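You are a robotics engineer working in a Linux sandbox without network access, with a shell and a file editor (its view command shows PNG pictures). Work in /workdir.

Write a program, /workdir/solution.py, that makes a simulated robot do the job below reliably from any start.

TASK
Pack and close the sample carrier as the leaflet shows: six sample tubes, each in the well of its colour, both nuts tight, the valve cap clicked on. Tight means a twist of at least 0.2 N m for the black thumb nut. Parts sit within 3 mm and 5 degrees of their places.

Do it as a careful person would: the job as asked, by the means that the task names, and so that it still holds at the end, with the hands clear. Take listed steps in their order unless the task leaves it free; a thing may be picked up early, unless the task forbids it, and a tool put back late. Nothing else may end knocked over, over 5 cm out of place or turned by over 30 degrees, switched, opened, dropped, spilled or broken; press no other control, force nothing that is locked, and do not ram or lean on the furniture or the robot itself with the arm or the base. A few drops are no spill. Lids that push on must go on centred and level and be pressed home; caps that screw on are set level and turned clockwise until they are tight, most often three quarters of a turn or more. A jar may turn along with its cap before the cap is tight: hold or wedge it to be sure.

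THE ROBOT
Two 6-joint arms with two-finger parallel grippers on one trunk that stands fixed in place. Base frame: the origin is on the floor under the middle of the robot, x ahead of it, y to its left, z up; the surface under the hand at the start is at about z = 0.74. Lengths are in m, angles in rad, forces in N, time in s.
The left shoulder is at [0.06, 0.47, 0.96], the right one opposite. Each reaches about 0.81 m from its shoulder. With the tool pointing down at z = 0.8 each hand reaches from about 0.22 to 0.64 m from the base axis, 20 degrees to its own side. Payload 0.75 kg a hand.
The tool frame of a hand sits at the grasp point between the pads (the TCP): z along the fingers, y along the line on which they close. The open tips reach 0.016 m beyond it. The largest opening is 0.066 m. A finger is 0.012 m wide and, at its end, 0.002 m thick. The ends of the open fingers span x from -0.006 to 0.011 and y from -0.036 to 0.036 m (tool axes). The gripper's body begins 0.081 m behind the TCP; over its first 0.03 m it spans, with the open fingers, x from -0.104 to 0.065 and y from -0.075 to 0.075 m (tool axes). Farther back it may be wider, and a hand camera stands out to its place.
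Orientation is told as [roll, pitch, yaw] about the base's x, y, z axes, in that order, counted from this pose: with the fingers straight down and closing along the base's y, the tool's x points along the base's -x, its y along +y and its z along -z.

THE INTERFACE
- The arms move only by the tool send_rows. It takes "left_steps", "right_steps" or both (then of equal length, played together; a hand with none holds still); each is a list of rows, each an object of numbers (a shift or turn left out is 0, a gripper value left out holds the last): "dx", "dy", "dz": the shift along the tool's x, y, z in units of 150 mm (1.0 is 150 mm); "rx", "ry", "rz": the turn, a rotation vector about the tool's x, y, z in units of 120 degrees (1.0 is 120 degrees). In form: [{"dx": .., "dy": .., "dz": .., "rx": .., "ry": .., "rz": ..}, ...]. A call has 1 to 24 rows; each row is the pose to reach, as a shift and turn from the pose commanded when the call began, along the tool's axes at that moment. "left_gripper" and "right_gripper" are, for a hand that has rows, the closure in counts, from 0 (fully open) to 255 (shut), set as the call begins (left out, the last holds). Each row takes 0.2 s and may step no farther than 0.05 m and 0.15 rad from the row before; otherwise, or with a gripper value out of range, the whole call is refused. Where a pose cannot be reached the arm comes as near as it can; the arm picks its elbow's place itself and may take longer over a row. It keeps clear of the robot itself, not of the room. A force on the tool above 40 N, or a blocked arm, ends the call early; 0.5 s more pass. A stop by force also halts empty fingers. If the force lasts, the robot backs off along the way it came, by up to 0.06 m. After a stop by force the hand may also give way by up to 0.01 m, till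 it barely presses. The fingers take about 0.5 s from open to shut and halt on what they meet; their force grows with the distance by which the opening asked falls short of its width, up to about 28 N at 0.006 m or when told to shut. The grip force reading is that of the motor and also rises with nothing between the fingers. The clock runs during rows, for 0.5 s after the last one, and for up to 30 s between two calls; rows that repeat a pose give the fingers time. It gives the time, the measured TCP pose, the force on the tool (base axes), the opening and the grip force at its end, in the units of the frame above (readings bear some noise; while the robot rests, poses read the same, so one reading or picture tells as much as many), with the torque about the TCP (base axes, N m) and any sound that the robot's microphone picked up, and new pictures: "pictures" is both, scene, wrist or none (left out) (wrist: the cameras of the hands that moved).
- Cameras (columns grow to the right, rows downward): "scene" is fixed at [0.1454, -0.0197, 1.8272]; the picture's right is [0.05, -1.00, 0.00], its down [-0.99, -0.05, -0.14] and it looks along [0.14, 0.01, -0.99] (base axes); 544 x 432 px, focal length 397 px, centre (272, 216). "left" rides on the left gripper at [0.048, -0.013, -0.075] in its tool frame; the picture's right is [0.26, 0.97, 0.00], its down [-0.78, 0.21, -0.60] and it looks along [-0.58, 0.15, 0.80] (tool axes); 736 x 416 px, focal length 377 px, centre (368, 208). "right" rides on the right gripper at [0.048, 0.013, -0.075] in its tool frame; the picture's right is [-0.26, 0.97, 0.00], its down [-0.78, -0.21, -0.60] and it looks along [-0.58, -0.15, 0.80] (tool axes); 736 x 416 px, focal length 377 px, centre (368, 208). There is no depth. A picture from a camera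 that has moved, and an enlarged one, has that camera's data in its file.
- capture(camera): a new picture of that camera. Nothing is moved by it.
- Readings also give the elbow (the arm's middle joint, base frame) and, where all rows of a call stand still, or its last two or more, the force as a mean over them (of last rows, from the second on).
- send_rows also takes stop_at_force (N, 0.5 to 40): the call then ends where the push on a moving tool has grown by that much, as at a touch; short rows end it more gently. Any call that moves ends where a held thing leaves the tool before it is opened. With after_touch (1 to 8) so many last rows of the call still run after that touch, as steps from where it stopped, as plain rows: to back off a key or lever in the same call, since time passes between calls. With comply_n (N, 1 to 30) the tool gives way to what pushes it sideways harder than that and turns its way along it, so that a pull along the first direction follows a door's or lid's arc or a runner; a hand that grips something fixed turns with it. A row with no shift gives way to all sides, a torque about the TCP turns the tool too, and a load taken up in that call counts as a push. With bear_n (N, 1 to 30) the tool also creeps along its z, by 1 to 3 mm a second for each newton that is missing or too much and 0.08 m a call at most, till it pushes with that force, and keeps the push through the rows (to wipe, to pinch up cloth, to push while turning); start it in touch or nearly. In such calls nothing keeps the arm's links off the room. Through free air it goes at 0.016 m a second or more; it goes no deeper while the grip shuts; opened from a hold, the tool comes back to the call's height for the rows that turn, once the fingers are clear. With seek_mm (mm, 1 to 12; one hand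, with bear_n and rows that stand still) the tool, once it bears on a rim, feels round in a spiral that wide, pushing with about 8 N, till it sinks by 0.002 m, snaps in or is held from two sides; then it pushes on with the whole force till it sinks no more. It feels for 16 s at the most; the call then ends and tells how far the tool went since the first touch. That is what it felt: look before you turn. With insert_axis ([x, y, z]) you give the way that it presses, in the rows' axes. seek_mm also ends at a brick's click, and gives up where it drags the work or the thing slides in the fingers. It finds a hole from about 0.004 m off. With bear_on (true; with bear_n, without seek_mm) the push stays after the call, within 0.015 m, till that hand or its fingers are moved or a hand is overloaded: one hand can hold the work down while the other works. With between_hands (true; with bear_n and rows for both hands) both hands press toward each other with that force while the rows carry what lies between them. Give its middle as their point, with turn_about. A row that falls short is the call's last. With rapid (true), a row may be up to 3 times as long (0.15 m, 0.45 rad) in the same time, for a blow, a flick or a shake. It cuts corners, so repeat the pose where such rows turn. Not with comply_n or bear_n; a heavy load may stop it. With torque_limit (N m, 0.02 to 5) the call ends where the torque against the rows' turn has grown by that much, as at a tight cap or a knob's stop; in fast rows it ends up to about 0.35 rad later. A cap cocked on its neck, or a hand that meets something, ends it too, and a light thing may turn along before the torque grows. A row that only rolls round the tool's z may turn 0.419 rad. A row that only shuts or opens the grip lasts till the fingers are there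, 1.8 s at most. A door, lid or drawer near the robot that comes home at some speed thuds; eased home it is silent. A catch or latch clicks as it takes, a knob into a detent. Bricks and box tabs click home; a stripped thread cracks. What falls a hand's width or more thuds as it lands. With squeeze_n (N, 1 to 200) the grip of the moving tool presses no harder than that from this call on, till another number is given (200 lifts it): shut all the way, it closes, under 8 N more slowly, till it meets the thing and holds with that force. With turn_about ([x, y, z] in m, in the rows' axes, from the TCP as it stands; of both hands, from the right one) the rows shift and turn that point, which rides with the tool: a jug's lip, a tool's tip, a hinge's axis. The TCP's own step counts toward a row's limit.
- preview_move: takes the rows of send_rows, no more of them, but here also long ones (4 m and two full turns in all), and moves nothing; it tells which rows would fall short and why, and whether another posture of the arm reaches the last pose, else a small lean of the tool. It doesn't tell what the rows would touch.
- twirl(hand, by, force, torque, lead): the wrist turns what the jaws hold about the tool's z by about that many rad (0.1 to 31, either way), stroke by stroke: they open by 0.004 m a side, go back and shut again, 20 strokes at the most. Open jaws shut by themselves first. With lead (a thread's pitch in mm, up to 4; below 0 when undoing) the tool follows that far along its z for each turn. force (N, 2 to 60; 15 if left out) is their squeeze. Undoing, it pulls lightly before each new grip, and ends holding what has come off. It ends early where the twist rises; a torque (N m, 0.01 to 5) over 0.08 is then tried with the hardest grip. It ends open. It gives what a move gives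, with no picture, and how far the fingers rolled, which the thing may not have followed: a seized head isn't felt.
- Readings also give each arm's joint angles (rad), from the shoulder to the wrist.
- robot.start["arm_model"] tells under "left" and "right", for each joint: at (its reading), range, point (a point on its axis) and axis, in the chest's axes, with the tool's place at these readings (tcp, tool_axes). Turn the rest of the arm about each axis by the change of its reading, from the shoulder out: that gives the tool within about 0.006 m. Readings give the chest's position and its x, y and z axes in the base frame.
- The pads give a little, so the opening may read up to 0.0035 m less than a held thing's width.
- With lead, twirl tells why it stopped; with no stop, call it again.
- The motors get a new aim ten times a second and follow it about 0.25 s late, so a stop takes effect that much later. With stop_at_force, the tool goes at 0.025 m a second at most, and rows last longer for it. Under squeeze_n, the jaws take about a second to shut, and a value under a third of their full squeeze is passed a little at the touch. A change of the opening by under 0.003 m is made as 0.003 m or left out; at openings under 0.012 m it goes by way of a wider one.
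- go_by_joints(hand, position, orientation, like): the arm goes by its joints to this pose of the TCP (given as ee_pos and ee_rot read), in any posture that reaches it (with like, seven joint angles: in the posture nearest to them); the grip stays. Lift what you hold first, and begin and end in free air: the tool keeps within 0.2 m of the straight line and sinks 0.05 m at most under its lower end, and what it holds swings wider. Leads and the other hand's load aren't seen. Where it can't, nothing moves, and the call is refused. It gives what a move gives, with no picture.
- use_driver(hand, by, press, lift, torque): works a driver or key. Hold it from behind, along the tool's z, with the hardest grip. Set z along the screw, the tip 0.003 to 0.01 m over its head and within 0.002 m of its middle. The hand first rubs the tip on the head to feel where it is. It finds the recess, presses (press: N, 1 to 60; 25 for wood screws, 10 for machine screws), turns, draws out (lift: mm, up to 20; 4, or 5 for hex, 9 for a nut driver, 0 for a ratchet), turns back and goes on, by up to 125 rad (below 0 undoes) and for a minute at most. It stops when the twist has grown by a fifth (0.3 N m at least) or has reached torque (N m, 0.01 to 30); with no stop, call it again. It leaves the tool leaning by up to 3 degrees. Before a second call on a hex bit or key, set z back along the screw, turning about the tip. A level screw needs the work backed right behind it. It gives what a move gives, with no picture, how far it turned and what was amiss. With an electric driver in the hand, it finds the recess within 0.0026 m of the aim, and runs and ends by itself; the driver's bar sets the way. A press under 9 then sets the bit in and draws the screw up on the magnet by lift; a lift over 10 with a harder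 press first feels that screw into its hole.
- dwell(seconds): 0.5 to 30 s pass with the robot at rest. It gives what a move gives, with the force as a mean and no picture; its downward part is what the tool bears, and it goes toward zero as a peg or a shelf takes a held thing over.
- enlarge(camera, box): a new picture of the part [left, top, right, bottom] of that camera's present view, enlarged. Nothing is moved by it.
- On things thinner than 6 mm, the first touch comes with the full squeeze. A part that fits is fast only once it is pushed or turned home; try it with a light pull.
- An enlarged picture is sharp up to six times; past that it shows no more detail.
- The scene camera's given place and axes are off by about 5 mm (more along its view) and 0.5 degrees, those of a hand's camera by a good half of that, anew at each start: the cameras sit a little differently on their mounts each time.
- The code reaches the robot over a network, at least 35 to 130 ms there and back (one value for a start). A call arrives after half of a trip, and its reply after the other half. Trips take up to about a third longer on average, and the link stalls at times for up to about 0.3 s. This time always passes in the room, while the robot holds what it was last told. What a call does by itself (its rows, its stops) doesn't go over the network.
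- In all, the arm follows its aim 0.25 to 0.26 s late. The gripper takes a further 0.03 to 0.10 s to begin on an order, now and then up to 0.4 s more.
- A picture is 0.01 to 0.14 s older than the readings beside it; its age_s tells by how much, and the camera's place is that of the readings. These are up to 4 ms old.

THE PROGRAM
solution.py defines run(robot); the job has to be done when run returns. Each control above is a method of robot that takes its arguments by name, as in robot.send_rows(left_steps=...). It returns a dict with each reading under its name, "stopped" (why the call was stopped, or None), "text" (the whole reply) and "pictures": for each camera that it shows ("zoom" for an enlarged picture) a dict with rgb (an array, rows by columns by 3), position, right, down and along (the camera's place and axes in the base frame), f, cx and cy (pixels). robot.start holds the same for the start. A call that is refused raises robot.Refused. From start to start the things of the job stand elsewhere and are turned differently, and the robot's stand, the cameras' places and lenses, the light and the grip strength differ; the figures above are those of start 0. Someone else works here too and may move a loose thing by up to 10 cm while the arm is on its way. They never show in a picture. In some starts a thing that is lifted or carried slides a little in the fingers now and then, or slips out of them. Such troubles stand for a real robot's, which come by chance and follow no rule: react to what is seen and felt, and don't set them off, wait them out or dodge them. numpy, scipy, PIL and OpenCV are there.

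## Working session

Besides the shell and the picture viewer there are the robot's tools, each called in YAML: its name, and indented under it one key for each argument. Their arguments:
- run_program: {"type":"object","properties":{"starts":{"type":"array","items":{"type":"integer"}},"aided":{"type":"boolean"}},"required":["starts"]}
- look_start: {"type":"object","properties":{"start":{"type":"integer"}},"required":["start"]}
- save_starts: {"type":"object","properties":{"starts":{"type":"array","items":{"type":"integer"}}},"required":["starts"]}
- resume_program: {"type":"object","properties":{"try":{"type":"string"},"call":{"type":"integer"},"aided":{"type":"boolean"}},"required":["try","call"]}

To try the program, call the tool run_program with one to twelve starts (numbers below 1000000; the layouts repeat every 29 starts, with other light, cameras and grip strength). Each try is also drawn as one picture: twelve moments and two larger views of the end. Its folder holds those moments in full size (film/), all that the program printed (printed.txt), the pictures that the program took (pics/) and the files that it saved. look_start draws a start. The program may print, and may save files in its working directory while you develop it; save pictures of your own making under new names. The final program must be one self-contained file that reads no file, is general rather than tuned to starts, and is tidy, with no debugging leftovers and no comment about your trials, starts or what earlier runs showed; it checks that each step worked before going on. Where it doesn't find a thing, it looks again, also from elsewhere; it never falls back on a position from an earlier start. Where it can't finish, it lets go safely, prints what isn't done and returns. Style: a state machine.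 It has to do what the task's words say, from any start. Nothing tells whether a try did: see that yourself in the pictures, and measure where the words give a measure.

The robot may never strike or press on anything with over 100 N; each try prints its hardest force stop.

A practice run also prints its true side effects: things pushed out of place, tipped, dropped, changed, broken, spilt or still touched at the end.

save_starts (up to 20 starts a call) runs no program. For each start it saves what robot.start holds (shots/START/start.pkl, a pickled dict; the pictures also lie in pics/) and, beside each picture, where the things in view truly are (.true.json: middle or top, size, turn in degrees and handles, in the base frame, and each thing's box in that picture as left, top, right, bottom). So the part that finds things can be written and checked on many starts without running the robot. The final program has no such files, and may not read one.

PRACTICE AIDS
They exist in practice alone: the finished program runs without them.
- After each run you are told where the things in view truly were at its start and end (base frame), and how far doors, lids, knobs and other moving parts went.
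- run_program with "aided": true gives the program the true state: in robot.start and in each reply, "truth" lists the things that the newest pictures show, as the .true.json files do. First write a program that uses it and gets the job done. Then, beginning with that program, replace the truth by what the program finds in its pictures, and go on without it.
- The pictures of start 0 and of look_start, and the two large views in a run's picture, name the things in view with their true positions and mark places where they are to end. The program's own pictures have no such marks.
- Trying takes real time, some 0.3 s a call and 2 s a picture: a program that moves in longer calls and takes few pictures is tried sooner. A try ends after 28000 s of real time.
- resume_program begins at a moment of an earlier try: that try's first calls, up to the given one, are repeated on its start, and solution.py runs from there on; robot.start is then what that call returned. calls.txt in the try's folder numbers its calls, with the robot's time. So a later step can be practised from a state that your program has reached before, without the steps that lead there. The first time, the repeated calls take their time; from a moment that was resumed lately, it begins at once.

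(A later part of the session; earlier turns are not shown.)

```bash
cd /workdir; sed -n 272,356p src/g_hand.py; cat src/c_vision.py
```

```text
        arm.line(shift(z=0.03) @ tool)

    # ------------------------------------------------------------ nuts and valve cap

    def see_carrier(self, view, nut):
        """The closed carrier's pose as it shows round the nut's stud."""
        base = self.bench.base
        start = sought(view, carrier_shape, base.pose, nut.station + Z * 0.022, 0.007)
        fit = max((refine([view], carrier_shape, guess, BASE_SLACK, (3, 2, 1.2, 0.7, 0.5)) for guess in (base.pose, start)),
                  key=by_support)
        keep('carrier', view, name='carrier', fit=fit.pose)  # dev
        say('carrier', untwist(inv(base.pose) @ fit.pose) * UNITS, fit.support, fit.count)  # dev
        if fit.support < 0.15:
            raise Setback('the carrier is not where it was seen')
        return fit.pose

    def look_past_held(self, points):
        """Studies the hold, and gives the view with the held part blanked out."""
        view = self.look(np.r_[points, self.part.bounds(self.carried, 0.005)])
        self.study_hold([view])
        for hull in self.part.hulls(self.carried):
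            view.hide(hull)
        return view

    def set_on_stud(self, put):
        arm, nut = self.arm, self.part
        nut.proud = 0.0
        goal = nut.home(self.bench.base.pose)
        for _ in range(4):
            self.travel(shift(z=0.035) @ self.aim(put, goal))
            view = self.look_past_held(around(goal[:3, 3], 0.04, 0.014, 0.01))
            guess = nut.home(self.see_carrier(view, nut))
            stud = refine([view], stud_shape, guess, [MM, MM, 0.1 * MM, 0.001, 0.001, 0.001], (1.2, 0.7, 0.5, 0.3))
            say('stud', (stud.pose - guess)[:3, 3] * 1000, stud.support)  # dev
            goal = shift(*stud.pose[:2, 3], goal[2, 3])
            put = self.aim(put, goal)
            arm.settle(shift(z=0.0115) @ put, [self.held[:3, 3]], nut.play)
            arm.line(shift(z=0.002) @ put, pace=0.002)
            say('on', (self.carried - goal)[:3, 3] * 1000)  # dev
            if self.carried[2, 3] - goal[2, 3] < 0.0075:
                nut.proud = 0.0057
                return
        raise Setback(f'the {nut.name} does not go onto its stud')

    def see_nut(self, nut):
        """Finds a nut on its stud anew."""
        view = self.look(around(nut.place, 0.04, 0.014, 0.02))
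        fit = found_near(view, nut.shape, nut.pose, Z * 0.01, 0.012, STANDING)
        keep('nut', view, name=nut.name, fit=fit.pose)  # dev
        if fit.support < 0.4:
            raise Setback(f'the {nut.name} is not on its stud')
        say('nut', nut.name, (fit.pose - nut.pose)[:3, 3] * 1000, fit.support)  # dev
        nut.pose = shift(*fit.pose[:2, 3], nut.place[2])

    def screw(self, nut, strokes, torque, most):
        """Turns the nut clockwise by at most that angle; gives the angle and whether the torque was reached."""
        arm, turned = self.arm, 0.0
        arm.grip(NUT_GAP, rows=1, squeeze_n=200)
        self.travel(shift(z=0.03) @ tool_on(nut, nut.place, strokes.heading, strokes.lean))
        self.see_nut(nut)
        top = tool_on(nut, nut.place - 2.5 * MM * Z, strokes.heading, strokes.lean)
        arm.line(top, pace=0.006)
        while turned < most:
            shares = np.r_[0, 0, np.linspace(0, 1, 9 if nut.proud > 0 else 17), 1]
            try:
                arm.send(arm.aims_for([arm.joints(spun(top, -strokes.arc * share, nut.place)) for share in shares]),
                         0, torque_limit=torque)
            except Stopped as stop:
                turned += wrapped(yaw_of(top @ inv(arm.pose)))
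                say('stop', str(stop)[:60], turned / DEG, arm.gap * 1000)  # dev
                arm.grip(NUT_GAP, rows=3)
                arm.back_off(0.03)
                return turned, 'torque' in str(stop)
            turned += strokes.arc
            slipped = arm.gap < nut.width - 0.004
            sunk = min(nut.proud, PITCH * strokes.arc / (2 * np.pi))
            aside = 0 if slipped else carry(inv(arm.pose), nut.place + Z * 0.008)[1]
            nut.proud -= sunk
            nut.pose = shift(*-0.5 * aside * arm.pose[:2, 1], -sunk) @ nut.pose
            top = tool_on(nut, nut.place - 2.5 * MM * Z, strokes.heading, strokes.lean)
            shares = np.r_[1, np.linspace(1, 0, 9), 0]
            arm.send(arm.aims_for([arm.joints(spun(top, -strokes.arc * share, nut.place)) for share in shares]), NUT_GAP)
            if slipped:
                say('slipped', turned / DEG)  # dev
                break

# ---------------------------------------------------------------- pictures and outlines

def camera_pose(picture):
    pose = shift(*picture['position'])
    pose[:3, :3] = Rotation.from_matrix(np.c_[picture['right'], picture['down'], picture['along']]).as_matrix()
    return pose


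class View:
    """A picture with the pose of its camera."""

    def __init__(self, picture, pose=None, gain=1.0):
        self.gain, self.rgb = gain, np.float32(gain) * picture['rgb']
        self.size = np.array(self.rgb.shape[1::-1])
        self.f = picture['f']
        self.centre = np.array([picture['cx'], picture['cy']]) - 0.5
        self.pose = camera_pose(picture) if pose is None else pose
        self.hidden = np.zeros(self.rgb.shape[:2], np.float32)
        self.cues = {}
        self.tints = None

    @property
    def eye(self):
        return self.pose[:3, 3]

    def pixels(self, points):
        local = carry(inv(self.pose), points)
        return self.centre + self.f * local[..., :2] / np.maximum(local[..., 2:], 1e-3)

    def on_plane(self, pixels, height):
        pixels = np.asarray(pixels, float)
        rays = np.insert((pixels - self.centre) / self.f, 2, 1, -1) @ self.pose[:3, :3].T
        return self.eye + rays * (height - self.eye[2]) / rays[..., 2:]

    def scale(self, point):
        """Pixels to a metre at that point."""
        return self.f / max(carry(inv(self.pose), point)[2], 0.02)

    def shows(self, pixels):
        inside = ((pixels > 3) & (pixels < self.size - 4)).all(-1)
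        return inside & (sample(self.hidden, pixels) == 0)

    def hide(self, points):
        """Marks what lies behind the convex hull of the points."""
        local = carry(inv(self.pose), points)
        front, back = local[local[:, 2] > 0.004], local[local[:, 2] <= 0.004]
        cuts = front[:, None] + (back - front[:, None]) * ((front[:, None, 2:] - 0.004) / (front[:, None, 2:] - back[:, 2:]))
        local = np.r_[front, cuts.reshape(-1, 3)]
        if len(local):
            hull = cv2.convexHull(np.int32(self.centre + self.f * local[:, :2] / local[:, 2:]))
            cv2.fillConvexPoly(self.hidden, hull, 1.0)
            cv2.polylines(self.hidden, [hull], True, 1.0, 5)

    def cue(self, name):
        """The picture as one number a pixel, high where the named quality is."""
        if name not in self.cues:
            self.cues[name] = cv2.GaussianBlur(cue_of(self.rgb, name), (0, 0), 0.7)
        return self.cues[name]


def sample(image, pixels):
    pixels = np.asarray(pixels, np.float32)
    if not pixels.size:
        return np.zeros(pixels.shape[:-1] + image.shape[2:], np.float32)
    grid = pixels.reshape(-1, pixels.shape[-2] if pixels.ndim > 2 else 1, 2)
    values = cv2.remap(image, grid, None, cv2.INTER_LINEAR, borderMode=cv2.BORDER_REPLICATE)
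    return values.reshape(pixels.shape[:-1] + image.shape[2:])


MIXES = dict(red=(1, -1, 0), orange=(0.8, 0, -1), yellow=(0.3, 0.5, -1), green=(-1.2, 1.2, 0), blue=(-1, 0, 1),
             white=(-0.3, 0, 1.3), dark=(-0.3, -0.4, -0.3))


def cue_of(rgb, name):
    if name == 'any':
        return rgb
    return rgb.max(-1) if name == 'bright' else rgb @ np.float32(MIXES[name])


@dataclass
class Edges:
    """Points on a thing's outline, with the way it runs there, its outer side and what marks the inner one."""
    points: np.ndarray
    along: np.ndarray
    outward: np.ndarray
    cues: np.ndarray

    def __getitem__(self, keep):
        return Edges(self.points[keep], self.along[keep], self.outward[keep], self.cues[keep])


def joined(parts):
    return Edges(*(np.concatenate([getattr(part, name) for part in parts])
                   for name in ('points', 'along', 'outward', 'cues')))


def circle(centre, radius, cue, side=1):
    count = int(np.clip(radius / (0.4 * MM), 16, 90))
    rays = spokes(np.arange(count) * 2 * np.pi / count)
    return Edges(centre + radius * rays, np.cross(Z, rays), side * rays, np.full(count, cue, object))


def band(eye, radius, low, high, cue, closed='', at=0 * Z):
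    """The outline of a cylinder's wall, and of its 'top' and 'bottom' where these look the same."""
    eye, parts = eye - at, []
    for end, height, way in (('top', high, 1), ('bottom', low, -1)):
        rim = circle(at + Z * height, radius, cue)
        facing = rim.outward @ eye > radius
        if end in closed and way * (eye[2] - height) > 0:
            parts.append(rim[~facing])
        else:
            rim.outward[:] = way * Z
            parts.append(rim[facing])
    if flat(eye) > 1.3 * radius:
        count = int(np.clip((high - low) / (1.2 * MM), 3, 24))
        rays = np.repeat(spokes(np.arctan2(eye[1], eye[0]) + np.arccos(radius / flat(eye)) * np.array([1, -1])), count, 0)
        heights = np.tile(np.linspace(low, high, count + 2)[1:-1], 2)
        parts.append(Edges(at + radius * rays + heights[:, None] * Z, Z + 0 * rays, rays, np.full(2 * count, cue, object)))
    return joined(parts)


def rounded(discs, height, cue):
    """The outline of a belt round discs (x, y, radius), which are listed anticlockwise."""
    discs, parts = np.array(discs), []
    runs = np.roll(discs, -1, 0) - discs
    normals = np.arctan2(runs[:, 1], runs[:, 0]) - np.arccos(-runs[:, 2] / np.hypot(runs[:, 0], runs[:, 1]))
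    for disc, run, before, after in zip(discs, runs, np.roll(normals, 1), normals):
        arc = (after - before) % (2 * np.pi)
        bend, straight = int(arc * disc[2] / (2.5 * MM)), int(flat(run) / (4 * MM))
        rays = spokes(np.r_[before + arc * np.arange(bend) / bend, [after] * straight])
        moved = disc + np.r_[[0] * bend, np.arange(straight) / straight][:, None] * run
        points = np.c_[moved[:, :2], [height] * len(rays)] + moved[:, 2:] * rays
        parts.append(Edges(points, np.cross(Z, rays), rays, np.full(len(rays), cue, object)))
    return joined(parts)


def crosses(points, eye, posts):
    """Whether the line from each point to the eye goes through one of the posts (x, y, radius, low, high)."""
    rays, blocked = eye - points, np.zeros(len(points), bool)
    rise = np.where(abs(rays[:, 2]) < 1e-9, 1e-9, rays[:, 2])
    for x, y, radius, low, high in posts:
        ends = np.sort([(low - points[:, 2]) / rise, (high - points[:, 2]) / rise], 0)
        first, last = np.maximum(ends[0], 0), np.minimum(ends[1], 1)
        apart = points[:, :2] - [x, y]
        nearest = np.clip(-(apart * rays[:, :2]).sum(1) / (np.square(rays[:, :2]).sum(1) + 1e-12), first, last)
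        blocked |= (first < last) & (np.linalg.norm(apart + nearest[:, None] * rays[:, :2], axis=1) < radius)
    return blocked


def in_sight(eye, parts, posts):
    edges = joined(parts)
    return edges[~crosses(edges.points, eye, posts)]


def traced(view, shape, pose):
    """The shape's edges that the view can show, with their pixels and outward normals."""
    edges = shape(carry(inv(pose), view.eye))
    pixels = view.pixels(carry(pose, edges.points))
    along = unit(view.pixels(carry(pose, edges.points + 1e-4 * edges.along)) - pixels)
    normals = along[:, ::-1] * [1, -1]
    outward = view.pixels(carry(pose, edges.points + 1e-4 * edges.outward)) - pixels
    normals *= np.where((normals * outward).sum(1) < 0, -1, 1)[:, None]
    keep = view.shows(pixels)
    return edges[keep], pixels[keep], normals[keep]


def steps_across(view, cues, pixels, normals, width=1.0):
    """How much each edge's cue falls from its inner to its outer side at the pixels (edges x trials x 2)."""
    falls = np.zeros(pixels.shape[:2], np.float32)
    for name in set(cues):
        mine = cues == name
        image, across = view.cue(name), width * normals[mine, None]
        fall = sample(image, pixels[mine] - across) - sample(image, pixels[mine] + across)
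        falls[mine] = fall if fall.ndim == 2 else np.linalg.norm(fall, axis=-1) / 1.7
    return falls


def match(view, shape, pose, reach):
    """Seeks each edge of the shape across its run, within reach metres."""
    edges, pixels, normals = traced(view, shape, pose)
    span = max(reach * view.scale(pose[:3, 3]), 2.0)
    offsets = np.linspace(-span, span, 2 * int(span * 1.5) + 1)
    trials = pixels[:, None] + normals[:, None] * offsets[:, None]
    falls = steps_across(view, edges.cues, trials, normals) * view.shows(trials)
    inner = falls[:, 1:-1]
    peaks = np.where((inner >= falls[:, :-2]) & (inner >= falls[:, 2:]), np.maximum(inner, 0), 0)
    best = (np.sqrt(peaks) * np.exp(-0.7 * (offsets[1:-1] / span) ** 2)).argmax(1) + 1
    rows = np.arange(len(best))
    before, top, after = falls[rows, best - 1], falls[rows, best], falls[rows, best + 1]
    found = offsets[best] + (offsets[1] - offsets[0]) * np.clip((before - after) / (2 * (before - 2 * top + after) - 1e-6), -1, 1)
    weights = np.clip((peaks[rows, best - 1] - 5) / 15, 0, 1)
    return edges.points, pixels + normals * found[:, None], normals, weights, span


@dataclass
class Fit:
    pose: np.ndarray
    information: np.ndarray
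    support: float
    count: int

    def refutes(self, support):
        """Whether enough of the shape should have shown, and less than that share of it did."""
        return self.count > 15 and self.support < support


def by_support(fit):
    return fit.support


def refine(views, shape, guess, slack, reaches=(2, 1.2, 0.7, 0.5), pivot=0 * Z):
    """The pose near the guess that lays the shape's edges on those in the views.

    slack: how far the guess may be off along and about the shape's own axes at the pivot; reaches are in mm.
    """
    at_pivot = np.eye(6)
    at_pivot[:3, 3:] = np.cross(np.eye(3), pivot).T
    pose, prior = guess, at_pivot.T @ np.diag(1 / np.square(slack)) @ at_pivot
    for reach in reaches:
        matches = [(view, *match(view, shape, pose, reach * MM)) for view in views]
        for _ in range(3):
            information, pull = np.zeros((6, 6)), -prior @ untwist(inv(guess) @ pose)
            agreeing = total = 0
            for view, points, targets, normals, weights, span in matches:
                seen = inv(view.pose) @ pose
                local = carry(seen, points)
                slope = local[:, :2] / local[:, 2:]
                miss = ((targets - view.centre - view.f * slope) * normals).sum(1)
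                push = np.c_[normals, -(normals * slope).sum(1)] * view.f / local[:, 2:] @ seen[:3, :3]
                lever = np.c_[push, np.cross(points, push)]
                trust = weights / (1 + (miss / max(0.5, span / 4)) ** 2)
                information += lever.T @ (lever * trust[:, None])
                pull += lever.T @ (trust * miss)
                agreeing += (weights * (abs(miss) < max(1.0, 0.25 * MM * view.scale(pose[:3, 3])))).sum()
                total += len(points)
            pose = pose @ twist(np.linalg.solve(information + prior, pull))
    return Fit(pose, information, agreeing / max(total, 1), total)


def slack_as_posed(slack, pose):
    """A slack along and about the room's axes, told in the axes of a thing that stands or lies."""
    return (slack.reshape(2, 3) @ abs(pose[:3, :3])).ravel()


def likeliest(fits):
    """The first fit, unless another is clearly better."""
    best = max(fits, key=by_support)
    return best if best.support > fits[0].support + 0.07 else fits[0]


def slide(view, shape, pose, window, grain):
    """The best sideways shift of the shape in the picture, within window metres, and its score."""
    edges, pixels, normals = traced(view, shape, pose)
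    if len(pixels) < 10:
        return 0.0, pose
    scale = view.scale(pose[:3, 3])
    stride = max(grain * scale, 1.0)
    ticks = np.arange(-int(window * scale / stride), int(window * scale / stride) + 1) * stride
    shifts = np.stack(np.meshgrid(ticks, ticks), -1).reshape(-1, 2)
    few = np.sort(np.unique(np.round(pixels / (2 * stride)), axis=0, return_index=True)[1])
    few = few[::len(few) // 150 + 1]
    falls = steps_across(view, edges.cues[few], pixels[few, None] + shifts, normals[few], stride)
    scores = np.clip(falls, -10, 40).mean(0)
    before = unit(carry(inv(view.pose), pose[:3, 3]))
    after = unit(before / before[2] + np.append(shifts[scores.argmax()], 0) / view.f)
    return float(scores.max()), view.pose @ turn(np.cross(before, after)) @ inv(view.pose) @ pose


def sought(view, shape, pose, middle, window):
    """The pose shifted level, by up to window metres, to where the view shows the shape best."""
    place = carry(pose, middle)
    moved = carry(slide(view, shape, pose, window, 0.7 * MM)[1], middle)
    return shift(*view.on_plane(view.pixels(moved), place[2]) - place) @ pose


def found_near(view, shape, pose, middle, window, slack):
    """The shape's fit where the view shows it best within window metres of the pose."""
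    return max((refine([view], shape, start, slack) for start in (sought(view, shape, pose, middle, window), pose)), key=by_support)
```

```bash
cd /workdir; cat src/d_parts.py src/e_eyes.py
```

```text
# ---------------------------------------------------------------- the parts (origins under their middles)

PLATE_TOP, BLOCK_TOP, WELL_FLOOR, STUD_TOP = 0.015, 0.033, 0.017, 0.038
WELLS = 0.035 * spokes((30 + 60 * np.arange(6)) * DEG)
STUDS = np.array([[0.095, 0, 0], [-0.095, 0, 0]])
COLOURS = ('red', 'yellow', 'green', 'blue', 'white', 'orange')


def post(radius, low, high, at=0 * Z):
    return at[0], at[1], radius, low, high


def cores(posts):
    """The posts a little shrunk, so that they do not hide their own edges."""
    return [(x, y, radius - 0.5 * MM, low + 0.4 * MM, high - 0.6 * MM) for x, y, radius, low, high in posts]


def slab(length, width, height, radius):
    """Posts that fill a rounded box."""
    xs, ys = (np.linspace(radius - size / 2, size / 2 - radius, int(size / radius)) for size in (length, width))
    return [(x, y, radius, 0, height) for x in xs for y in ys]


def corners(length, width, radius):
    return [(x * (length / 2 - radius), y * (width / 2 - radius), radius) for x, y in ((1, 1), (-1, 1), (-1, -1), (1, -1))]


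def well_rings(eye):
    return joined([circle(well + Z * 0.0334, radius, 'bright', side) for well in WELLS
                   for radius, side in ((0.0170, 1), (0.0151, -1))])


PLATE, RACK = corners(0.228, 0.136, 0.03), corners(0.18, 0.1, 0.008)
BASE_POSTS = [post(0.052, 0, BLOCK_TOP)] + [post(0.003, 0, STUD_TOP, stud) for stud in STUDS]


def plate_shape(eye):
    return rounded(PLATE, PLATE_TOP, 'any')


def base_shape(eye):
    studs = [band(eye, 0.0029, PLATE_TOP, 0.0374, 'any', 'top', stud) for stud in STUDS]
    return in_sight(eye, [well_rings(eye), plate_shape(eye), *studs,
                          band(eye, 0.0519, PLATE_TOP, BLOCK_TOP, 'dark', 'top')], cores(BASE_POSTS))


GASKET_WALL = 0.0562
GASKET_POSTS = [post(0.005, 0, 0.006, GASKET_WALL * ray) for ray in spokes(np.arange(48) * 7.5 * DEG)]


def gasket_shape(eye):
    """Both outlines of a ring whose section is a rounded box."""
    rays = np.tile(spokes(np.arange(90) * 4 * DEG), (2, 1))
    core, along = GASKET_WALL * rays + Z * 0.003, np.cross(Z, rays)
    outward = unit(np.cross(along, eye - core)) * np.repeat([[1], [-1]], 90, 0)
    corner = 1.55 * rays * np.tanh(20 * (outward * rays).sum(1, keepdims=True)) + 0.8 * Z * np.tanh(20 * outward[:, 2:])
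    return Edges(core + (2.17 * outward + corner) * MM, along, outward, np.full(180, 'green', object))


def gasket_round_block(pose):
    """The gasket's shape near that pose on the base, less what the block hides."""
    def shape(eye):
        edges = gasket_shape(eye)
        return edges[~crosses(carry(pose, edges.points), carry(pose, eye), cores(BASE_POSTS[:1]))]
    return shape


TUBE_POSTS = [post(0.0137, 0, 0.043), post(0.0114, 0.043, 0.062)]


def tube_shape(cue):
    def shape(eye):
        return in_sight(eye, [band(eye, 0.01135, 0.0508, 0.0615, cue, 'top'), band(eye, 0.0137, 0.0173, 0.0413, cue)],
                        cores([post(0.0137, 0, 0.0413), post(0.01135, 0.0508, 0.062)]))
    return shape


def desiccant_shape(eye):
    beads = band(eye, 0.0107, 0.0103, 0.0741, 'any')
    return in_sight(eye, [band(eye, 0.0109, 0.001, 0.0103, 'any'), beads[beads.along[:, 2] > 0.5],
                          band(eye, 0.0109, 0.0741, 0.083, 'any'), circle(Z * 0.084, 0.01005, 'any')],
                    cores([post(0.0107, 0, 0.084), post(0.0109, 0.0741, 0.083)]))


KEEPER_POSTS = [post(0.047, 0, 0.003), post(0.016, 0.003, 0.019)]


def keeper_shape(eye):
    return in_sight(eye, [circle(Z * 0.003, 0.0471, 'any'), circle(Z * 0.019, 0.0158, 'any'),
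                          circle(Z * 0.019, 0.0114, 'dark')], cores(KEEPER_POSTS[1:]))


FLANGE_TOP, BELL_SEAT = 0.008, 0.021
FLANGE = [(0.095, 0, 0.0139), (0, 0, 0.064), (-0.095, 0, 0.0139), (0, 0, 0.064)]
KNOB_POSTS = [post(0.013, 0.086, 0.111), post(0.005, 0.111, 0.121)]
BELL_POSTS = [post(0.057, 0, 0.086), *KNOB_POSTS] + [post(0.064 - 0.05 * share, 0, FLANGE_TOP, stud * share)
                                                     for stud in STUDS for share in (0, 0.4, 0.7, 1)]


def flange_shape(eye):
    outline = rounded(FLANGE, FLANGE_TOP, 'any')
    holes = [circle(stud + Z * FLANGE_TOP, 0.0033, 'dark') for stud in STUDS]
    return in_sight(eye, [outline, *holes, circle(Z * FLANGE_TOP, 0.053, 'bright', -1)], cores(KNOB_POSTS))


def bell_shape(eye):
    return joined([flange_shape(eye), in_sight(eye, [
        circle(Z * 0.0864, 0.057, 'any'), band(eye, 0.0128, 0.0864, 0.1105, 'any', 'top'),
        band(eye, 0.0049, 0.111, 0.1205, 'any', 'top')], cores(KNOB_POSTS))])


def knob_shape(eye):
    return in_sight(eye, [band(eye, 0.0128, 0.0864, 0.1095, 'any'), circle(Z * 0.111, 0.0117, 'any'),
                          band(eye, 0.0049, 0.111, 0.120, 'any'), circle(Z * 0.121, 0.004, 'any')], cores(KNOB_POSTS))


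def carrier_shape(eye):
    """The base's plate with the bell's flange on it."""
    flange = flange_shape(eye - Z * BELL_SEAT)
    flange.points += Z * BELL_SEAT
    return in_sight(eye, [plate_shape(eye), flange], [post(0.057, 0.03, 0.107)])


def stud_shape(eye):
    return joined([band(eye, 0.0029, 0.0, 0.0084, 'any', 'top'), circle(Z * 0.009, 0.0023, 'any')])


def nut_shape(eye):
    return joined([band(eye, 0.0129, 0.0054, 0.0137, 'dark', 'top'), circle(Z * 0.014, 0.0033, 'dark')])


def cap_shape(eye):
    return band(eye, 0.00847, 0.0, 0.0143, 'red', 'top bottom')


def holder_shape(eye):
    return rounded(RACK, 0.018, 'any')


@dataclass(eq=False)
class Part:
    """A thing on the table.

    width: across the place that is gripped; tips: how high on it the fingertips come;
    seat and entry: the height of its foot on the base when it is home, and when it first meets its rim;
    play: how far off its axis may be as it enters; station: its place on the base;
    proud: how far a nut has still to be screwed down; missed_at: where a close look did not show it.
    """
    name: str
    shape: object
    posts: list
    width: float = 0.0
    tips: float = 0.0
    seat: float = 0.0
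    entry: float = 0.0
    play: float = 0.6 * MM
    mass: float = 0.02
    pose: np.ndarray = None
    station: np.ndarray = field(default_factory=lambda: np.zeros(3))
    packed: bool = False
    handled: bool = False
    proud: float = 0.0
    missed_at: list = field(default_factory=list)

    @property
    def height(self):
        return max(high for *_, high in self.posts)

    @property
    def radius(self):
        return max(np.hypot(x, y) + radius for x, y, radius, *_ in self.posts)

    @property
    def is_tube(self):
        return self.name.endswith('tube')

    @property
    def place(self):
        return self.pose[:3, 3]

    @property
    def middle(self):
        return carry(self.pose, Z * self.height / 2)

    def home(self, base):
        return base @ shift(*self.station + Z * (self.seat + self.proud))

    def release(self, base):
        """Where it is let go: the gasket has to fall the last bit, as no finger fits between it and the block."""
        return base @ shift(z=BLOCK_TOP) if self.name == 'gasket' else self.home(base)

    def is_home(self, pose, base):
        if pose is None:
            return False
        miss = carry(pose, Z * self.height / 2) - carry(self.home(base), Z * self.height / 2)
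        return flat(miss) < 0.0045 and abs(miss[2]) < 0.0033

    def bounds(self, pose, spare):
        return carry(pose, around(0 * Z, self.radius + spare, spare, self.height + spare))

    def hulls(self, pose, spare=1.5 * MM):
        """Convex sets of points that together hold the part."""
        return [carry(pose, around([x, y, low], 1.08 * radius + spare, spare, high - low + spare))
                for x, y, radius, low, high in self.posts]

    def posts_at(self, pose):
        if lies(pose):
            axis = carry(pose, np.linspace(0.004, self.height - 0.004, 7)[:, None] * Z)
            return np.array([post(self.radius, TABLE, z + self.radius, (x, y)) for x, y, z in axis])
        posts = np.array(self.posts)
        feet = carry(pose, np.c_[posts[:, :2], posts[:, 3]])
        return np.c_[feet[:, :2], posts[:, 2], feet[:, 2], feet[:, 2] + posts[:, 4] - posts[:, 3]]


def all_parts():
    """The parts of the job in the leaflet's order, then the things that are only in the way."""
    return [Part('gasket', gasket_shape, GASKET_POSTS, 0.007, 0.002, PLATE_TOP, BLOCK_TOP),
            *[Part(f'{colour} tube', tube_shape('any' if colour == 'white' else colour), TUBE_POSTS, 0.023, 0.0495,
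                   WELL_FLOOR, BLOCK_TOP, 0.9 * MM) for colour in COLOURS],
            Part('desiccant', desiccant_shape, [post(0.011, 0, 0.084)], 0.022, 0.068, WELL_FLOOR, BLOCK_TOP),
            Part('keeper', keeper_shape, KEEPER_POSTS, 0.032, 0.006, WELL_FLOOR + 0.062, WELL_FLOOR + 0.084),
            Part('bell', bell_shape, BELL_POSTS, 0.026, 0.090, BELL_SEAT, STUD_TOP, 0.5 * MM, 0.25),
            *[Part(name, nut_shape, [post(0.013, 0, 0.014)], 0.026, 0.005, BELL_SEAT + FLANGE_TOP, STUD_TOP, 0.5 * MM)
              for name in ('first nut', 'second nut')],
            Part('valve cap', cap_shape, [post(0.0085, 0, 0.016)], 0.017, 0.004, BELL_SEAT + 0.111, BELL_SEAT + 0.121),
            Part('base', base_shape, BASE_POSTS + slab(0.232, 0.14, PLATE_TOP, 0.025)),
            Part('holder', holder_shape, slab(0.186, 0.106, 0.018, 0.02)),
            Part('purple tube', tube_shape('any'), TUBE_POSTS),
            Part('gasket rest', None, [post(0.075, 0, 0.01)])]


class Bench(dict):
    """All things by their names; front and leaflet tell how far ahead the table begins and the leaflet stands."""

    def __init__(self):
        super().__init__((part.name, part) for part in all_parts())
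        self.base = self['base']
        self.nuts = self['first nut'], self['second nut']
        self.front = self.leaflet = None

    @property
    def packed(self):
        return [part for part in self.values() if part.packed]

    @property
    def unpacked(self):
        return [part for part in self.values() if part.seat and not part.packed]

    def posts(self, *without):
        return np.concatenate([part.posts_at(part.pose) for part in self.values()
                               if part.pose is not None and part not in without])

    def set_base(self, pose):
        self.base.pose = upright([*pose[:2, 3], TABLE], yaw_of(pose))
        for part in self.packed:
            part.pose = part.home(self.base.pose)

    def shape_among_packed(self, part):
        """The part's shape at its home, less what the block and the other packed parts hide of it."""
        home = part.home(np.eye(4))
        posts = np.concatenate([BASE_POSTS[:1]] + [other.posts_at(other.home(np.eye(4))) for other in self.packed
                                                   if other is not part and other.name not in ('gasket', 'bell')])
        posts = cores(posts - [*home[:2, 3], 0, home[2, 3], home[2, 3]])
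        return lambda eye: in_sight(eye, [part.shape(eye)], posts)


# ---------------------------------------------------------------- the robot's own bulk

TIP = 0.016
PLATFORM = np.array([post(50, 0, 0.83, X * (0.176 - 50))])
PLATFORM_CORNERS = np.array([(x, y, z) for x in (-0.2, 0.178) for y in (-0.6, 0.6) for z in (0.81, 0.83)])


def hand_blocks(gap):
    """Convex blocks in the tool's frame, each as two rectangles (z, x from, x to, y from, y to)."""
    finger = [(TIP, -0.006, 0.007, 0, 0.002), (-0.032, -0.021, 0.021, 0.002, 0.022),
              (-0.05, -0.027, 0.027, 0.003, 0.027), (-0.072, -0.022, 0.022, 0.003, 0.027)]
    blocks = [((-0.071, -0.022, 0.022, -0.078, 0.078), (-0.098, -0.024, 0.033, -0.078, 0.078)),
              ((-0.098, -0.036, 0.026, -0.03, 0.03), (-0.21, -0.04, 0.04, -0.04, 0.04)),
              ((-0.067, 0.04, 0.066, -0.024, 0.024), (-0.092, 0.04, 0.066, -0.024, 0.024)),
              ((-0.093, -0.112, -0.08, -0.025, 0.025), (-0.137, -0.122, -0.036, -0.025, 0.025))]
    for side in (1, -1):
        levels = [(z, x0, x1, side * (gap / 2 + y0), side * (gap / 2 + y1)) for z, x0, x1, y0, y1 in finger]
        blocks += zip(levels, levels[1:])
    return np.array([[[(x, y, z) for x in (x0, x1) for y in (y0, y1)] for z, x0, x1, y0, y1 in block]
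                     for block in blocks]).reshape(-1, 8, 3)


def hand_points(gap):
    """Points along the edges of those blocks."""
    pairs = [(i, i | bit) for i in range(8) for bit in (1, 2, 4) if not i & bit]
    return np.concatenate([np.linspace(block[i], block[j], int(np.linalg.norm(block[i] - block[j]) / 0.012) + 2)
                           for block in hand_blocks(gap) for i, j in pairs])


def clearance(points, posts):
    """The least distance from the points to the posts."""
    aside = np.hypot(points[:, :1] - posts[:, 0], points[:, 1:2] - posts[:, 1]) - posts[:, 2]
    above = points[:, 2:] - posts[:, 4]
    return float(np.where((aside > 0) & (above > 0), np.hypot(aside, above), np.maximum(aside, above)).min())


# ---------------------------------------------------------------- the hand cameras and their calibration

class Eyes:
    """Takes pictures, and learns from sights of the wells where the cameras and hands truly are."""

    def __init__(self, link, arms):
        self.link, self.arms = link, arms
        self.frames = {side: View(link.reply['pictures'][side]) for side in arms}
        self.gains = {side: np.clip(190 / np.percentile(frame.rgb[..., 1], 80), 1, 2) for side, frame in self.frames.items()}
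        self.sights = []

    def look(self, arm, points=None):
        """A picture of that hand's camera, enlarged so that it just holds the points."""
        frame = self.frames[arm.side]
        corner, size = np.zeros(2), frame.size
        if points is not None:
            pixels = frame.pixels(carry(frame.pose @ inv(arm.camera(arm.q)), points))
            low, high = np.clip(pixels.min(0), 0, frame.size), np.clip(pixels.max(0), 0, frame.size)
            size = frame.size * np.clip(((high - low) / frame.size).max(), 1 / 6, 1)
            corner = np.clip((low + high - size) / 2, 0, frame.size - size)
        box = np.round(np.r_[corner, corner + size]).astype(int).tolist()
        picture = self.link.call('enlarge', camera=arm.side, box=box)['pictures']['zoom']
        view = View(picture, arm.camera(arm.q), self.gains[arm.side])
        view.hide(PLATFORM_CORNERS)
        for other in self.arms.values():
            blocks = carry(other.pose, hand_blocks(other.gap))
            for block in blocks[4:] if other is arm else [*blocks, *other.link_blocks()]:
                view.hide(block)
        return view

    def sight(self, arm, base, window):
        """Looks at the wells, which may be that far from where they are thought; gives the view and their pose."""
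        view = self.look(arm, around(carry(base, Z * BLOCK_TOP), 0.06 + window))
        nearer, yaws = ((-0.04, 0, 0.04), (-7, -3.5, 0, 3.5, 7)) if window > 0.02 else ((0,), (0,))
        guesses = [shift(*(view.eye - base[:3, 3]) * share) @ base @ turn(Z * yaw * DEG) for share in nearer for yaw in yaws]
        guess = max((slide(view, well_rings, guess, window + 0.005, MM) for guess in guesses), key=by_score)[1]
        fit = refine([view], well_rings, guess, [0.02] * 3 + [0.1] * 3, (2, 1.2, 0.8, 0.6, 0.4, 0.4))
        keep('sight', view, name='base', fit=fit.pose, sup=fit.support, count=fit.count, cam=arm.side)  # dev
        if fit.support < 0.7 or fit.count < 250:
            return view, None
        spread = 0.5 * np.linalg.inv(fit.information) + np.diag(np.repeat([0.15 * MM, 0.06 * DEG], 3) ** 2)
        self.sights.append((arm, arm.q, inv(fit.pose) @ view.pose, np.linalg.cholesky(np.linalg.inv(spread)).T))
        return view, fit.pose

    def calibrate(self, base):
        """Fits the errors of both arms to all sights; gives the base's pose and how badly each sight agrees."""
        sizes = np.r_[ERROR_SIZES, ERROR_SIZES, 0.05, 0.05, 0.2]

        def unpack(scaled):
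            values = scaled * sizes
            return dict(left=values[:18], right=values[18:36]), base @ upright([*values[36:38], 0], values[38])

        def misses(scaled):
            errors, placed = unpack(scaled)
            return np.array([whiten @ untwist(camera_from_base @ inv(arm.camera(q, errors[arm.side])) @ placed)
                             for arm, q, camera_from_base, whiten in self.sights])

        scaled = np.r_[self.arms['left'].errors, self.arms['right'].errors, 0, 0, 0] / sizes
        for lenience in (1e6, 1e6, 25, 9):
            miss = misses(scaled)
            slopes = np.array([(misses(scaled + nudge) - miss).ravel() * 1e3 for nudge in 1e-3 * np.eye(len(sizes))])
            trusted = slopes * np.repeat(1 / (1 + np.square(miss).mean(1) / lenience), 6)
            scaled -= np.linalg.solve(trusted @ slopes.T + np.eye(len(sizes)), trusted @ miss.ravel() + scaled)
        errors, placed = unpack(scaled)
        for side, arm in self.arms.items():
            aimed = arm.joints(arm.goal)
            arm.errors = errors[side]
            arm.goal = arm.tool_at(aimed)
        return placed, np.sqrt(np.square(misses(scaled)).mean(1))


def gaze(arm, target, heading, lean, height, row=-0.3):
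    """The tool pose at that height from which the hand's camera sees the target above the fingertips."""
    pose = shift(z=height) @ pointing(heading, lean)
    camera = pose @ arm.lens()
    ray = camera[:3, :3] @ [0.08 * arm.sign, row, 1]
    return shift(*target - camera[:3, 3] - ray * (target[2] - camera[2, 3]) / ray[2]) @ pose


def viewpoints(arm, target, count):
    """Tool poses, as unlike as can be, from which the hand's camera sees the target between the fingers."""
    chance, lens = np.random.default_rng(0), arm.lens()
    ray = lens[:3, :3] @ unit(np.array([0.02, -0.22, 1.0]))
    found = []
    for _ in range(3000):
        pose = pointing(arm.heading_to(target), chance.uniform(-0.3, 0.8)) @ turn(X * chance.uniform(-0.4, 0.4))
        pose = pose @ turn(Z * chance.uniform(-2.6, 2.6))
        pose[:3, 3] = target - carry(pose, lens[:3, 3] + ray * chance.uniform(0.2, 0.34))
        clear = pose[2, 3] > 0.905 and pose[0, 3] < target[0] + 0.06
        if clear and (pose[:3, :3] @ ray)[2] < -0.6 and arm.margin(pose) > 0.1:
            found.append(pose)
        if len(found) == 150:
            break
    if not found:
        raise GiveUp(f'the {arm.side} hand cannot look at the base')
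    joints = np.array([arm.joints(pose) for pose in found]) * [3, 2, 2, 2, 2, 1]
    chosen = [int(abs(joints[:, 5]).argmin())]
    while len(chosen) < min(count, len(found)):
        chosen.append(int(np.linalg.norm(joints[:, None] - joints[chosen], axis=2).min(1).argmax()))
    return [found[i] for i in sorted(chosen, key=lambda i: joints[i, 5])]


def survey_poses(arm, aside, height):
    """A row of tool poses from which the hand's camera sees its half of the table."""
    poses = []
    for ahead in np.linspace(0.22, 0.64, 8):
        target = np.array([ahead, 0.07 + 0.26 * arm.sign + aside, TABLE])
        tries = [gaze(arm, target, -15 * DEG * arm.sign, ahead - 0.58 + more, height) for more in np.arange(12) * 4 * DEG]
        poses += [pose for pose in tries if arm.margin(pose) > 0.08][:1]
    return poses
```

```bash
cd /workdir; cat src/f_plan.py; cat exp/dev2.py; cat ed.py
```

```text
# ---------------------------------------------------------------- choosing grips

PAD = 0.012
OPEN_BY, RELEASE_BY = 0.014, 0.006
LEAFLET_SLOPE = 0.4
EASY_REACH = dict(left=0.545, right=0.66)
HEADINGS = np.arange(36) * 10 * DEG
LEANS = np.array([-20, -10, 0, 10, 20, 30, 40, 50, 56]) * DEG


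def tool_on(part, place, heading, lean, aside=0.0):
    """The tool's pose when it holds the part upright at that place."""
    height = part.tips + (TIP - PAD) * np.cos(lean) + 0.0065 * abs(np.sin(lean))
    return upright(place, heading) @ shift(y=aside, z=height) @ pointing(0, lean) @ shift(z=-PAD)


class Site:
    """The surroundings of a place where a hand is to work on a part."""

    def __init__(self, bench, part, pose, gap):
        self.points = hand_points(gap)
        self.place = pose[:3, 3]
        posts = bench.posts(part)
        posts[posts[:, 4] < self.place[2] + MM, 4] -= 0.005
        apart = np.hypot(*(posts[:, :2] - self.place[:2]).T)
        self.posts = posts[apart < max(0.26, apart.min() + MM)]
        below = [] if lies(pose) else [row for row in part.posts_at(pose) if row[4] < self.place[2] + part.tips]
        self.own = np.array(below or PLATFORM)
        self.leaflet = max(bench.leaflet, part.posts_at(pose)[:, 0].max() + part.posts[0][2] + 0.015)

    def room(self, arm, tool):
        """The least distance from the hand to anything else; below zero they meet."""
        points = carry(tool, self.points)
        low = points[points[:, 2] < TABLE + 0.17]
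        room = (self.leaflet + LEAFLET_SLOPE * (points[:, 2] - TABLE) - points[:, 0]).min() + 0.005
        if len(low):
            room = min(room, clearance(low, self.posts), 0.005 + clearance(low, self.own), low[:, 2].min() - TABLE + 0.005)
        if tool[0, 3] < 0.36:
            room = min(room, 0.002 + clearance(carry(arm.as_read(arm.joints(tool)), self.points), PLATFORM))
        return room

    def cost(self, arm, tool, rise):
        margin = min(arm.margin(tool), arm.margin(shift(z=rise) @ tool))
        room = self.room(arm, tool) if margin > 0 else 0
        if room < 0.5 * MM:
            return np.inf
        q = arm.joints(tool)
        return 8 * max(0.25 - margin, 0) + 3 * MM / min(room, 0.012) + 0.15 * q[5] ** 2 + 0.3 * q[3] ** 2


@dataclass
class Plan:
    """Tool poses to take a part and to put it down at the goal, which is on the table unless the plan packs it."""
    arm: Arm
    part: Part
    take: np.ndarray
    put: np.ndarray
    cost: float
    goal: np.ndarray
    packs: bool = False


def rise_for(place):
    """How far a part goes straight up from there, or comes straight down."""
    return max(TABLE + 0.11 - place[2], 0.03)


def cheapest(plans):
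    return min((plan for plan in plans if plan and plan.cost < np.inf), key=lambda plan: plan.cost, default=None)


def plan_move(bench, arm, part, goal):
    """The best way for that arm to bring the part to the goal pose, or None."""
    start, end = Site(bench, part, part.pose, part.width + OPEN_BY), Site(bench, part, goal, part.width + RELEASE_BY)
    plans = []
    for lean in LEANS:
        for aside in (GASKET_WALL, -GASKET_WALL) if part.name == 'gasket' else (0,):
            puts = [tool_on(part, end.place, heading, lean, aside) for heading in HEADINGS]
            put_costs = np.array([end.cost(arm, tool, rise_for(end.place)) for tool in puts])
            if part.name == 'bell':
                turned = yaw_of(part.pose) - yaw_of(goal)
                pairs = [(heading + turned + half, i) for i, heading in enumerate(HEADINGS) for half in (0, np.pi)]
            else:
                pairs = [(heading, put_costs.argmin()) for heading in HEADINGS]
            for heading, i in pairs:
                if put_costs[i] < np.inf:
                    slope = -aside * spokes(heading + 90 * DEG) @ part.pose[:3, 2]
                    take = tool_on(part, start.place + Z * slope, heading, lean, aside)
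                    cost = start.cost(arm, take, rise_for(start.place)) + put_costs[i] + 2 * (lean - 10 * DEG) ** 2
                    plans.append(Plan(arm, part, take, puts[i], cost, goal))
    return cheapest(plans)


def plan_righting(bench, arm, part, spot):
    """The best way to stand a lying part up at the spot; if there is none, to lay it there better turned."""
    start = Site(bench, part, part.pose, part.width + OPEN_BY)
    grip = min(part.tips + 0.002, part.height - 0.008)
    plans = []
    for slant in np.array([30, 40, 50, 60, 70, 90]) * DEG:
        for side in (1, -1):
            hold = shift(z=grip) @ turn(Z * np.pi * (side < 0)) @ pointing(0, side * slant) @ shift(z=-PAD)
            take = part.pose @ hold
            take_cost = start.cost(arm, take, 0.1)
            if take_cost == np.inf:
                continue
            if slant < 80 * DEG:
                goals, extra = [upright(spot, heading) for heading in HEADINGS], 0
            else:
                outward = upright(spot + Z * part.radius, arm.heading_to(spot) + np.pi) @ turn(Y * np.pi / 2)
                goals, extra = [outward @ shift(z=-part.height / 2)], 20
            end = Site(bench, part, goals[0], part.width + RELEASE_BY)
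            plans += [Plan(arm, part, take, goal @ hold, take_cost + end.cost(arm, goal @ hold, 0.1) + extra, goal)
                      for goal in goals]
    return cheapest(plans)


def cost_in_its_turn(bench, arms, part):
    """How hard it will be to take the part once all that comes before it is packed."""
    later = Bench()
    later.set_base(bench.base.pose)
    later.leaflet = bench.leaflet
    for other in list(bench.values())[:list(bench).index(part.name)]:
        later[other.name].pose = other.home(later.base.pose)
    site = Site(later, part, part.pose, part.width + OPEN_BY)
    return min(site.cost(arm, tool_on(part, part.place, heading, lean), rise_for(part.place)) + 2 * (lean - 10 * DEG) ** 2
               for arm in arms for lean in LEANS for heading in HEADINGS)


def free_spots(bench, part, *shunned):
    """Places on the table between the arms and off the shunned posts, the roomiest first."""
    aheads = max(0.25, bench.front + 0.025 + part.radius) + np.arange(21) * 0.01
    grid = np.array([(x, y, TABLE) for x in aheads for y in np.arange(-0.14, 0.17, 0.01)])
    posts = np.concatenate([bench.posts(part), *shunned])
    room = (np.hypot(grid[:, :1] - posts[:, 0], grid[:, 1:2] - posts[:, 1]) - posts[:, 2]).min(1) - part.radius
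    far = np.hypot(grid[:, 0] - 0.06, abs(grid[:, 1]) + 0.47)
    worth = np.minimum(room, 0.04) - 0.15 * np.maximum(far - 0.56, 0) - 0.3 * np.maximum(aheads[4] - grid[:, 0], 0)
    spots = []
    for i in np.argsort(-worth):
        if room[i] > 0.008 and len(spots) < 6 and all(flat(grid[i] - spot) > 0.035 for spot in spots):
            spots.append(grid[i])
    return spots


def plan_setting_aside(bench, arms, part, *shunned):
    spots = free_spots(bench, part, *shunned)[:3]
    return cheapest(plan_move(bench, arm, part, upright(spot)) for arm in arms for spot in spots)


def pressing(bench, arm, part, spots, gap, leans=LEANS):
    """The handiest tool pose to push down with the fingertips on one of the spots (poses), or None."""
    points, posts = hand_points(gap), bench.posts(bench.base, part, *bench.packed)
    tools = [spot @ pointing(0, lean) @ shift(z=-TIP) for lean in sorted(leans, key=abs) for spot in spots]
    return next((tool for tool in tools if min(arm.margin(tool), arm.margin(shift(z=0.03) @ tool)) > 0.04
                 and clearance(carry(tool, points), np.r_[posts, PLATFORM]) > 0.003), None)


def plan_gasket_press(bench, arm, high_side):
    """A tool pose and a gap to push a hanging gasket off the block's edge.

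    It rolls away under one fingertip, so two straddle its high side; where they cannot, one rolls it toward the arm.
    """
    gasket, top = bench['gasket'], bench.base.place + Z * (PLATE_TOP + 0.01)
    for aside in np.array([0, 12, -12, 24, -24]) * DEG:
        spot = upright(top, high_side + aside) @ shift(0.0495)
        for spots, leans in (([spot @ turn(Z * np.pi)], LEANS[1:6]), ([spot], LEANS[:4])):
            tool = pressing(bench, arm, gasket, spots, FULL_GAP, leans)
            if tool is not None:
                return tool, FULL_GAP
    far_side = high_side + np.clip(wrapped(arm.heading_to(top) - high_side), -15 * DEG, 15 * DEG)
    spot = upright(top, far_side) @ shift(0.058)
    spots = [spot @ turn(Z * heading * DEG) for heading in (90, -90, 120, -120, 60, -60, 30, -30, 0)]
    return pressing(bench, arm, gasket, spots, 0), 0


@dataclass
class Strokes:
    """How a hand turns a nut: from the heading clockwise by the arc."""
    arm: Arm
    lean: float
    heading: float
    arc: float
    cost: float


def plan_strokes(bench, arm, nut, goal):
    """The best strokes that the arm can make round the nut's place, or None."""
    site, step = Site(bench, nut, goal, nut.width + 0.008), 5 * DEG
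    inward = bearing(bench.base.place - site.place)
    plans = []
    for lean in np.arange(-10, 45, 5) * DEG:
        run = []
        for heading in inward + np.arange(-18, 54) * step:
            tool = tool_on(nut, site.place, heading, lean)
            fits = min(arm.margin(tool), arm.margin(shift(z=0.04) @ tool)) > 0.02 and site.room(arm, tool) > 1.5 * MM
            run = run[-12:] + [heading] if fits else []
            if len(run) > 6:
                arc = heading - run[0]
                cost = 1 / arc + 2 * lean ** 2 + 0.5 * (1 - np.cos(heading - arc / 2 - inward))
                plans.append(Strokes(arm, lean, heading, arc, cost))
    return cheapest(plans)


@dataclass
class Tow:
    """Tool poses along which a hand drags the carrier by a nut, the posts it sweeps and the parts that stand there."""
    arm: Arm
    path: list
    cost: float
    swept: np.ndarray
    in_the_way: list


def dragged(base, station, way):
    """The carrier's poses as the nut at that station is drawn along; its other end trails like a cart's axle."""
    while True:
        place = carry(base, station) + 5 * MM * way
        base = upright(place, bearing(place - carry(base, -1.1 * station)) - bearing(station)) @ shift(*-station)
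        yield base


def plan_tow(bench, arm, arms, nut):
    """The handiest drag that brings the other stud within a hand's reach, or None."""
    base, loose = bench.base.pose, [part for part in bench.unpacked if part.pose is not None]
    posts = bench.posts(bench.base, *bench.packed, *loose)
    outline = np.r_[plate_shape(Z).points - Z * PLATE_TOP, STUDS]
    least_room = min(0.012, clearance(carry(base, outline), posts) - MM)
    site = Site(bench, nut, nut.pose, nut.width + 0.008)
    grips = [tool_on(nut, nut.place - 3 * MM * Z, heading, lean) for heading in HEADINGS for lean in LEANS]
    grips = [(cost, tool) for cost, tool in ((site.cost(arm, tool, 0.04), tool) for tool in grips) if cost < np.inf]
    plans = []
    for way in spokes(HEADINGS):
        track = []
        for pose in dragged(base, nut.station, way):
            track.append(pose)
            edge = carry(pose, outline)
            within = bench.front < edge[:, 0].min() and edge[:, 0].max() < bench.leaflet + 0.01
            if len(track) > 56 or not within or clearance(edge, posts) < least_room:
                break
            if any(flat(carry(pose, -nut.station) - other.shoulder) < EASY_REACH[other.side] for other in arms):
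                swept = np.concatenate([bench.base.posts_at(moved) for moved in track[::-3]])
                in_the_way = [part for part in loose if clearance(part.place[None], swept) < part.radius + 0.008]
                burden = len(track) / 10 + 2 * max(-way @ unit(base[:3, :3] @ nut.station), 0) + 2 * len(in_the_way)
                for cost, tool in grips:
                    path = [tool] + [moved @ inv(base) @ tool for moved in track]
                    if min(arm.margin(path[-1]), arm.margin(path[len(path) // 2])) > 0.05:
                        across = 1 - abs(way @ path[len(path) // 2][:3, 1])
                        plans.append(Tow(arm, path, burden + across + 0.3 * cost, swept, in_the_way))
                break
    return cheapest(plans)



import pickle,time,os
np.set_printoptions(precision=1,suppress=True,linewidth=200)
LOG=[]; UNITS=np.repeat([1000,1/DEG],3); DEV=dict(t=0,calls=0,truth={},job=None,n=0); TXT=[]
def fmt(a): return '%.2f'%a if isinstance(a,(float,np.floating)) else str(a)
def say(*a): TXT.append('  '+' '.join(map(fmt,a)))
def keep(tag,view=None,**k):
    if view is not None:
        k.setdefault('hidden',view.hidden>0); k['hidden']=np.packbits(k['hidden'])
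        k.update(jpg=cv2.imencode('.jpg',np.clip(view.rgb,0,255).astype(np.uint8)[...,::-1],[1,95,cv2.IMWRITE_JPEG_SAMPLING_FACTOR,cv2.IMWRITE_JPEG_SAMPLING_FACTOR_444])[1],bgr=1,f=view.f,c=view.centre+.5,pose=view.pose.copy())
    TXT.append('  #%d %s'%(len(LOG),tag)) if tag not in('survey','sight') else 0
    LOG.append(dict(tag=tag,t=DEV['t'],**k))
def err(a): return np.r_[(a.pose[:3,3]-a.goal[:3,3])*1000,untwist(a.pose@inv(a.goal))[3:]/DEG]
def spy(name,r):
    DEV['calls']+=1; DEV['t']=r.get('time_s',DEV['t'])
    for l in r['text'].split('\n'):
        if 'heard' in l: say(l)
    if r.get('truth') and DEV['job'] and DEV['job'].bench.nuts[0].packed:
        tr=r['truth']; tr=tr.get('things',tr) if isinstance(tr,dict) else tr
        if name=='enlarge': say('TRUE',[(t['name'][-4:],t['centre'],t.get('yaw')) for t in tr if 'nut' in t['name'] or 'base' in t['name']])
    if r.get('stopped'): say('FT',*[np.array(r[s+k])*m for s in('left','right') for k,m in(('_wrist_force',1),('_ft_torque',100))],r['left_gripper_force'],r['right_gripper_force'])
def audit(job): return ' '.join('%s:%d,%d%s'%(n.replace(' tube','').replace(' ',''),*(p.place[:2]*1000),'L'*int(lies(p.pose))) if p.pose is not None else n+':None' for n,p in job.bench.items() if not p.packed)
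def snapshot(job,state):
    d=lambda o,*skip:{k:v for k,v in o.__dict__.items() if k not in skip}
    plan=job.plan and dict(d(job.plan,'arm','part'),arm=job.plan.arm.side,part=job.plan.part.name)
    return pickle.dumps(dict(state=state.name,arms={s:d(a,'link') for s,a in job.arms.items()},parts={n:d(p,'shape','posts','width','tips','seat','entry','play','mass') for n,p in job.bench.items()},leaflet=job.bench.leaflet,front=job.bench.front,
      hands={s:(h.part and h.part.name,h.held) for s,h in job.hands.items()},plan=plan,part=job.part and job.part.name,flags=(job.calibrated,job.tight),gains=job.eyes.gains))
def entered(job,state):
    DEV['job']=job; TXT.append('%s %s t=%.0f call=%d cpu=%.0f'%(state.name,job.part.name if job.part else '',DEV['t'],DEV['calls'],time.process_time()))
    LOG.append(dict(tag='state',calls=DEV['calls'],t=DEV['t'],snap=snapshot(job,state)))
RESUME=None
_print=print
def print(*a): TXT.append(' '.join(map(str,a))); _print('t=%.0f'%DEV['t'],*a)
def run(robot):
    try:
        if RESUME and robot.start['time_s']>1:
            old=pickle.load(open(f'/workdir/runs/{RESUME}/log.pkl','rb')); e=min((e for e in old if e['tag']=='state'),key=lambda e:(abs(e['t']-robot.start['time_s']),-e['calls'])); st=pickle.loads(e['snap'])
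            if not robot.start.get('left_ee_pos'): robot.start=robot.dwell(seconds=.5)
            robot.start=dict(robot.start,pictures=old[0]['pics']); LOG.append(old[0]); job=Job(robot); DEV.update(calls=e['calls'],t=e['t'])
            for s,a in job.arms.items(): a.__dict__.update(st['arms'][s])
            for n,p in job.bench.items(): p.__dict__.update(st['parts'][n])
            for s,h in job.hands.items(): h.part,h.held=st['hands'][s][0] and job.bench[st['hands'][s][0]],st['hands'][s][1]
            job.bench.leaflet=st['leaflet']; job.bench.front=st['front']; job.part=st['part'] and job.bench[st['part']]; job.calibrated,job.tight=st['flags']
            if st['plan']: job.plan=Plan(**dict(st['plan'],arm=job.arms[st['plan']['arm']],part=job.bench[st['plan']['part']]))
            job.run(State[st['state']])
        else:
            LOG.append(dict(tag='pics',pics={k:v for k,v in robot.start['pictures'].items() if k!='scene'})); Job(robot).run()
    finally:
        open('trace.txt','w').write('\n'.join(TXT)+'\n'); pickle.dump(LOG,open('log.pkl','wb'))
import re
def sub(f,a,b,n=1):
    f='/workdir/src/'+[x for x in __import__('os').listdir('/workdir/src') if x.startswith(f+'_')][0]
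    s=open(f).read(); assert s.count(a)>=1,(f,a); open(f,'w').write(s.replace(a,b,n))
def redef(f,name,new):
    """replace def name (function or method) up to the next def/class/section at same or lower indent"""
    f='/workdir/src/'+[x for x in __import__('os').listdir('/workdir/src') if x.startswith(f+'_')][0]
    L=open(f).read().split('\n'); i=[k for k,l in enumerate(L) if re.match(r'\s*def '+name+r'\(',l)]; assert len(i)==1,(name,i); i=i[0]
    ind=len(L[i])-len(L[i].lstrip()); j=i+1
    while j<len(L) and (not L[j].strip() or len(L[j])-len(L[j].lstrip())>ind): j+=1
    while not L[j-1].strip(): j-=1
    if not new:
        while j<len(L) and not L[j].strip(): j+=1
    L[i:j]=new.strip('\n').split('\n') if new else []; open(f,'w').write('\n'.join(L))
```

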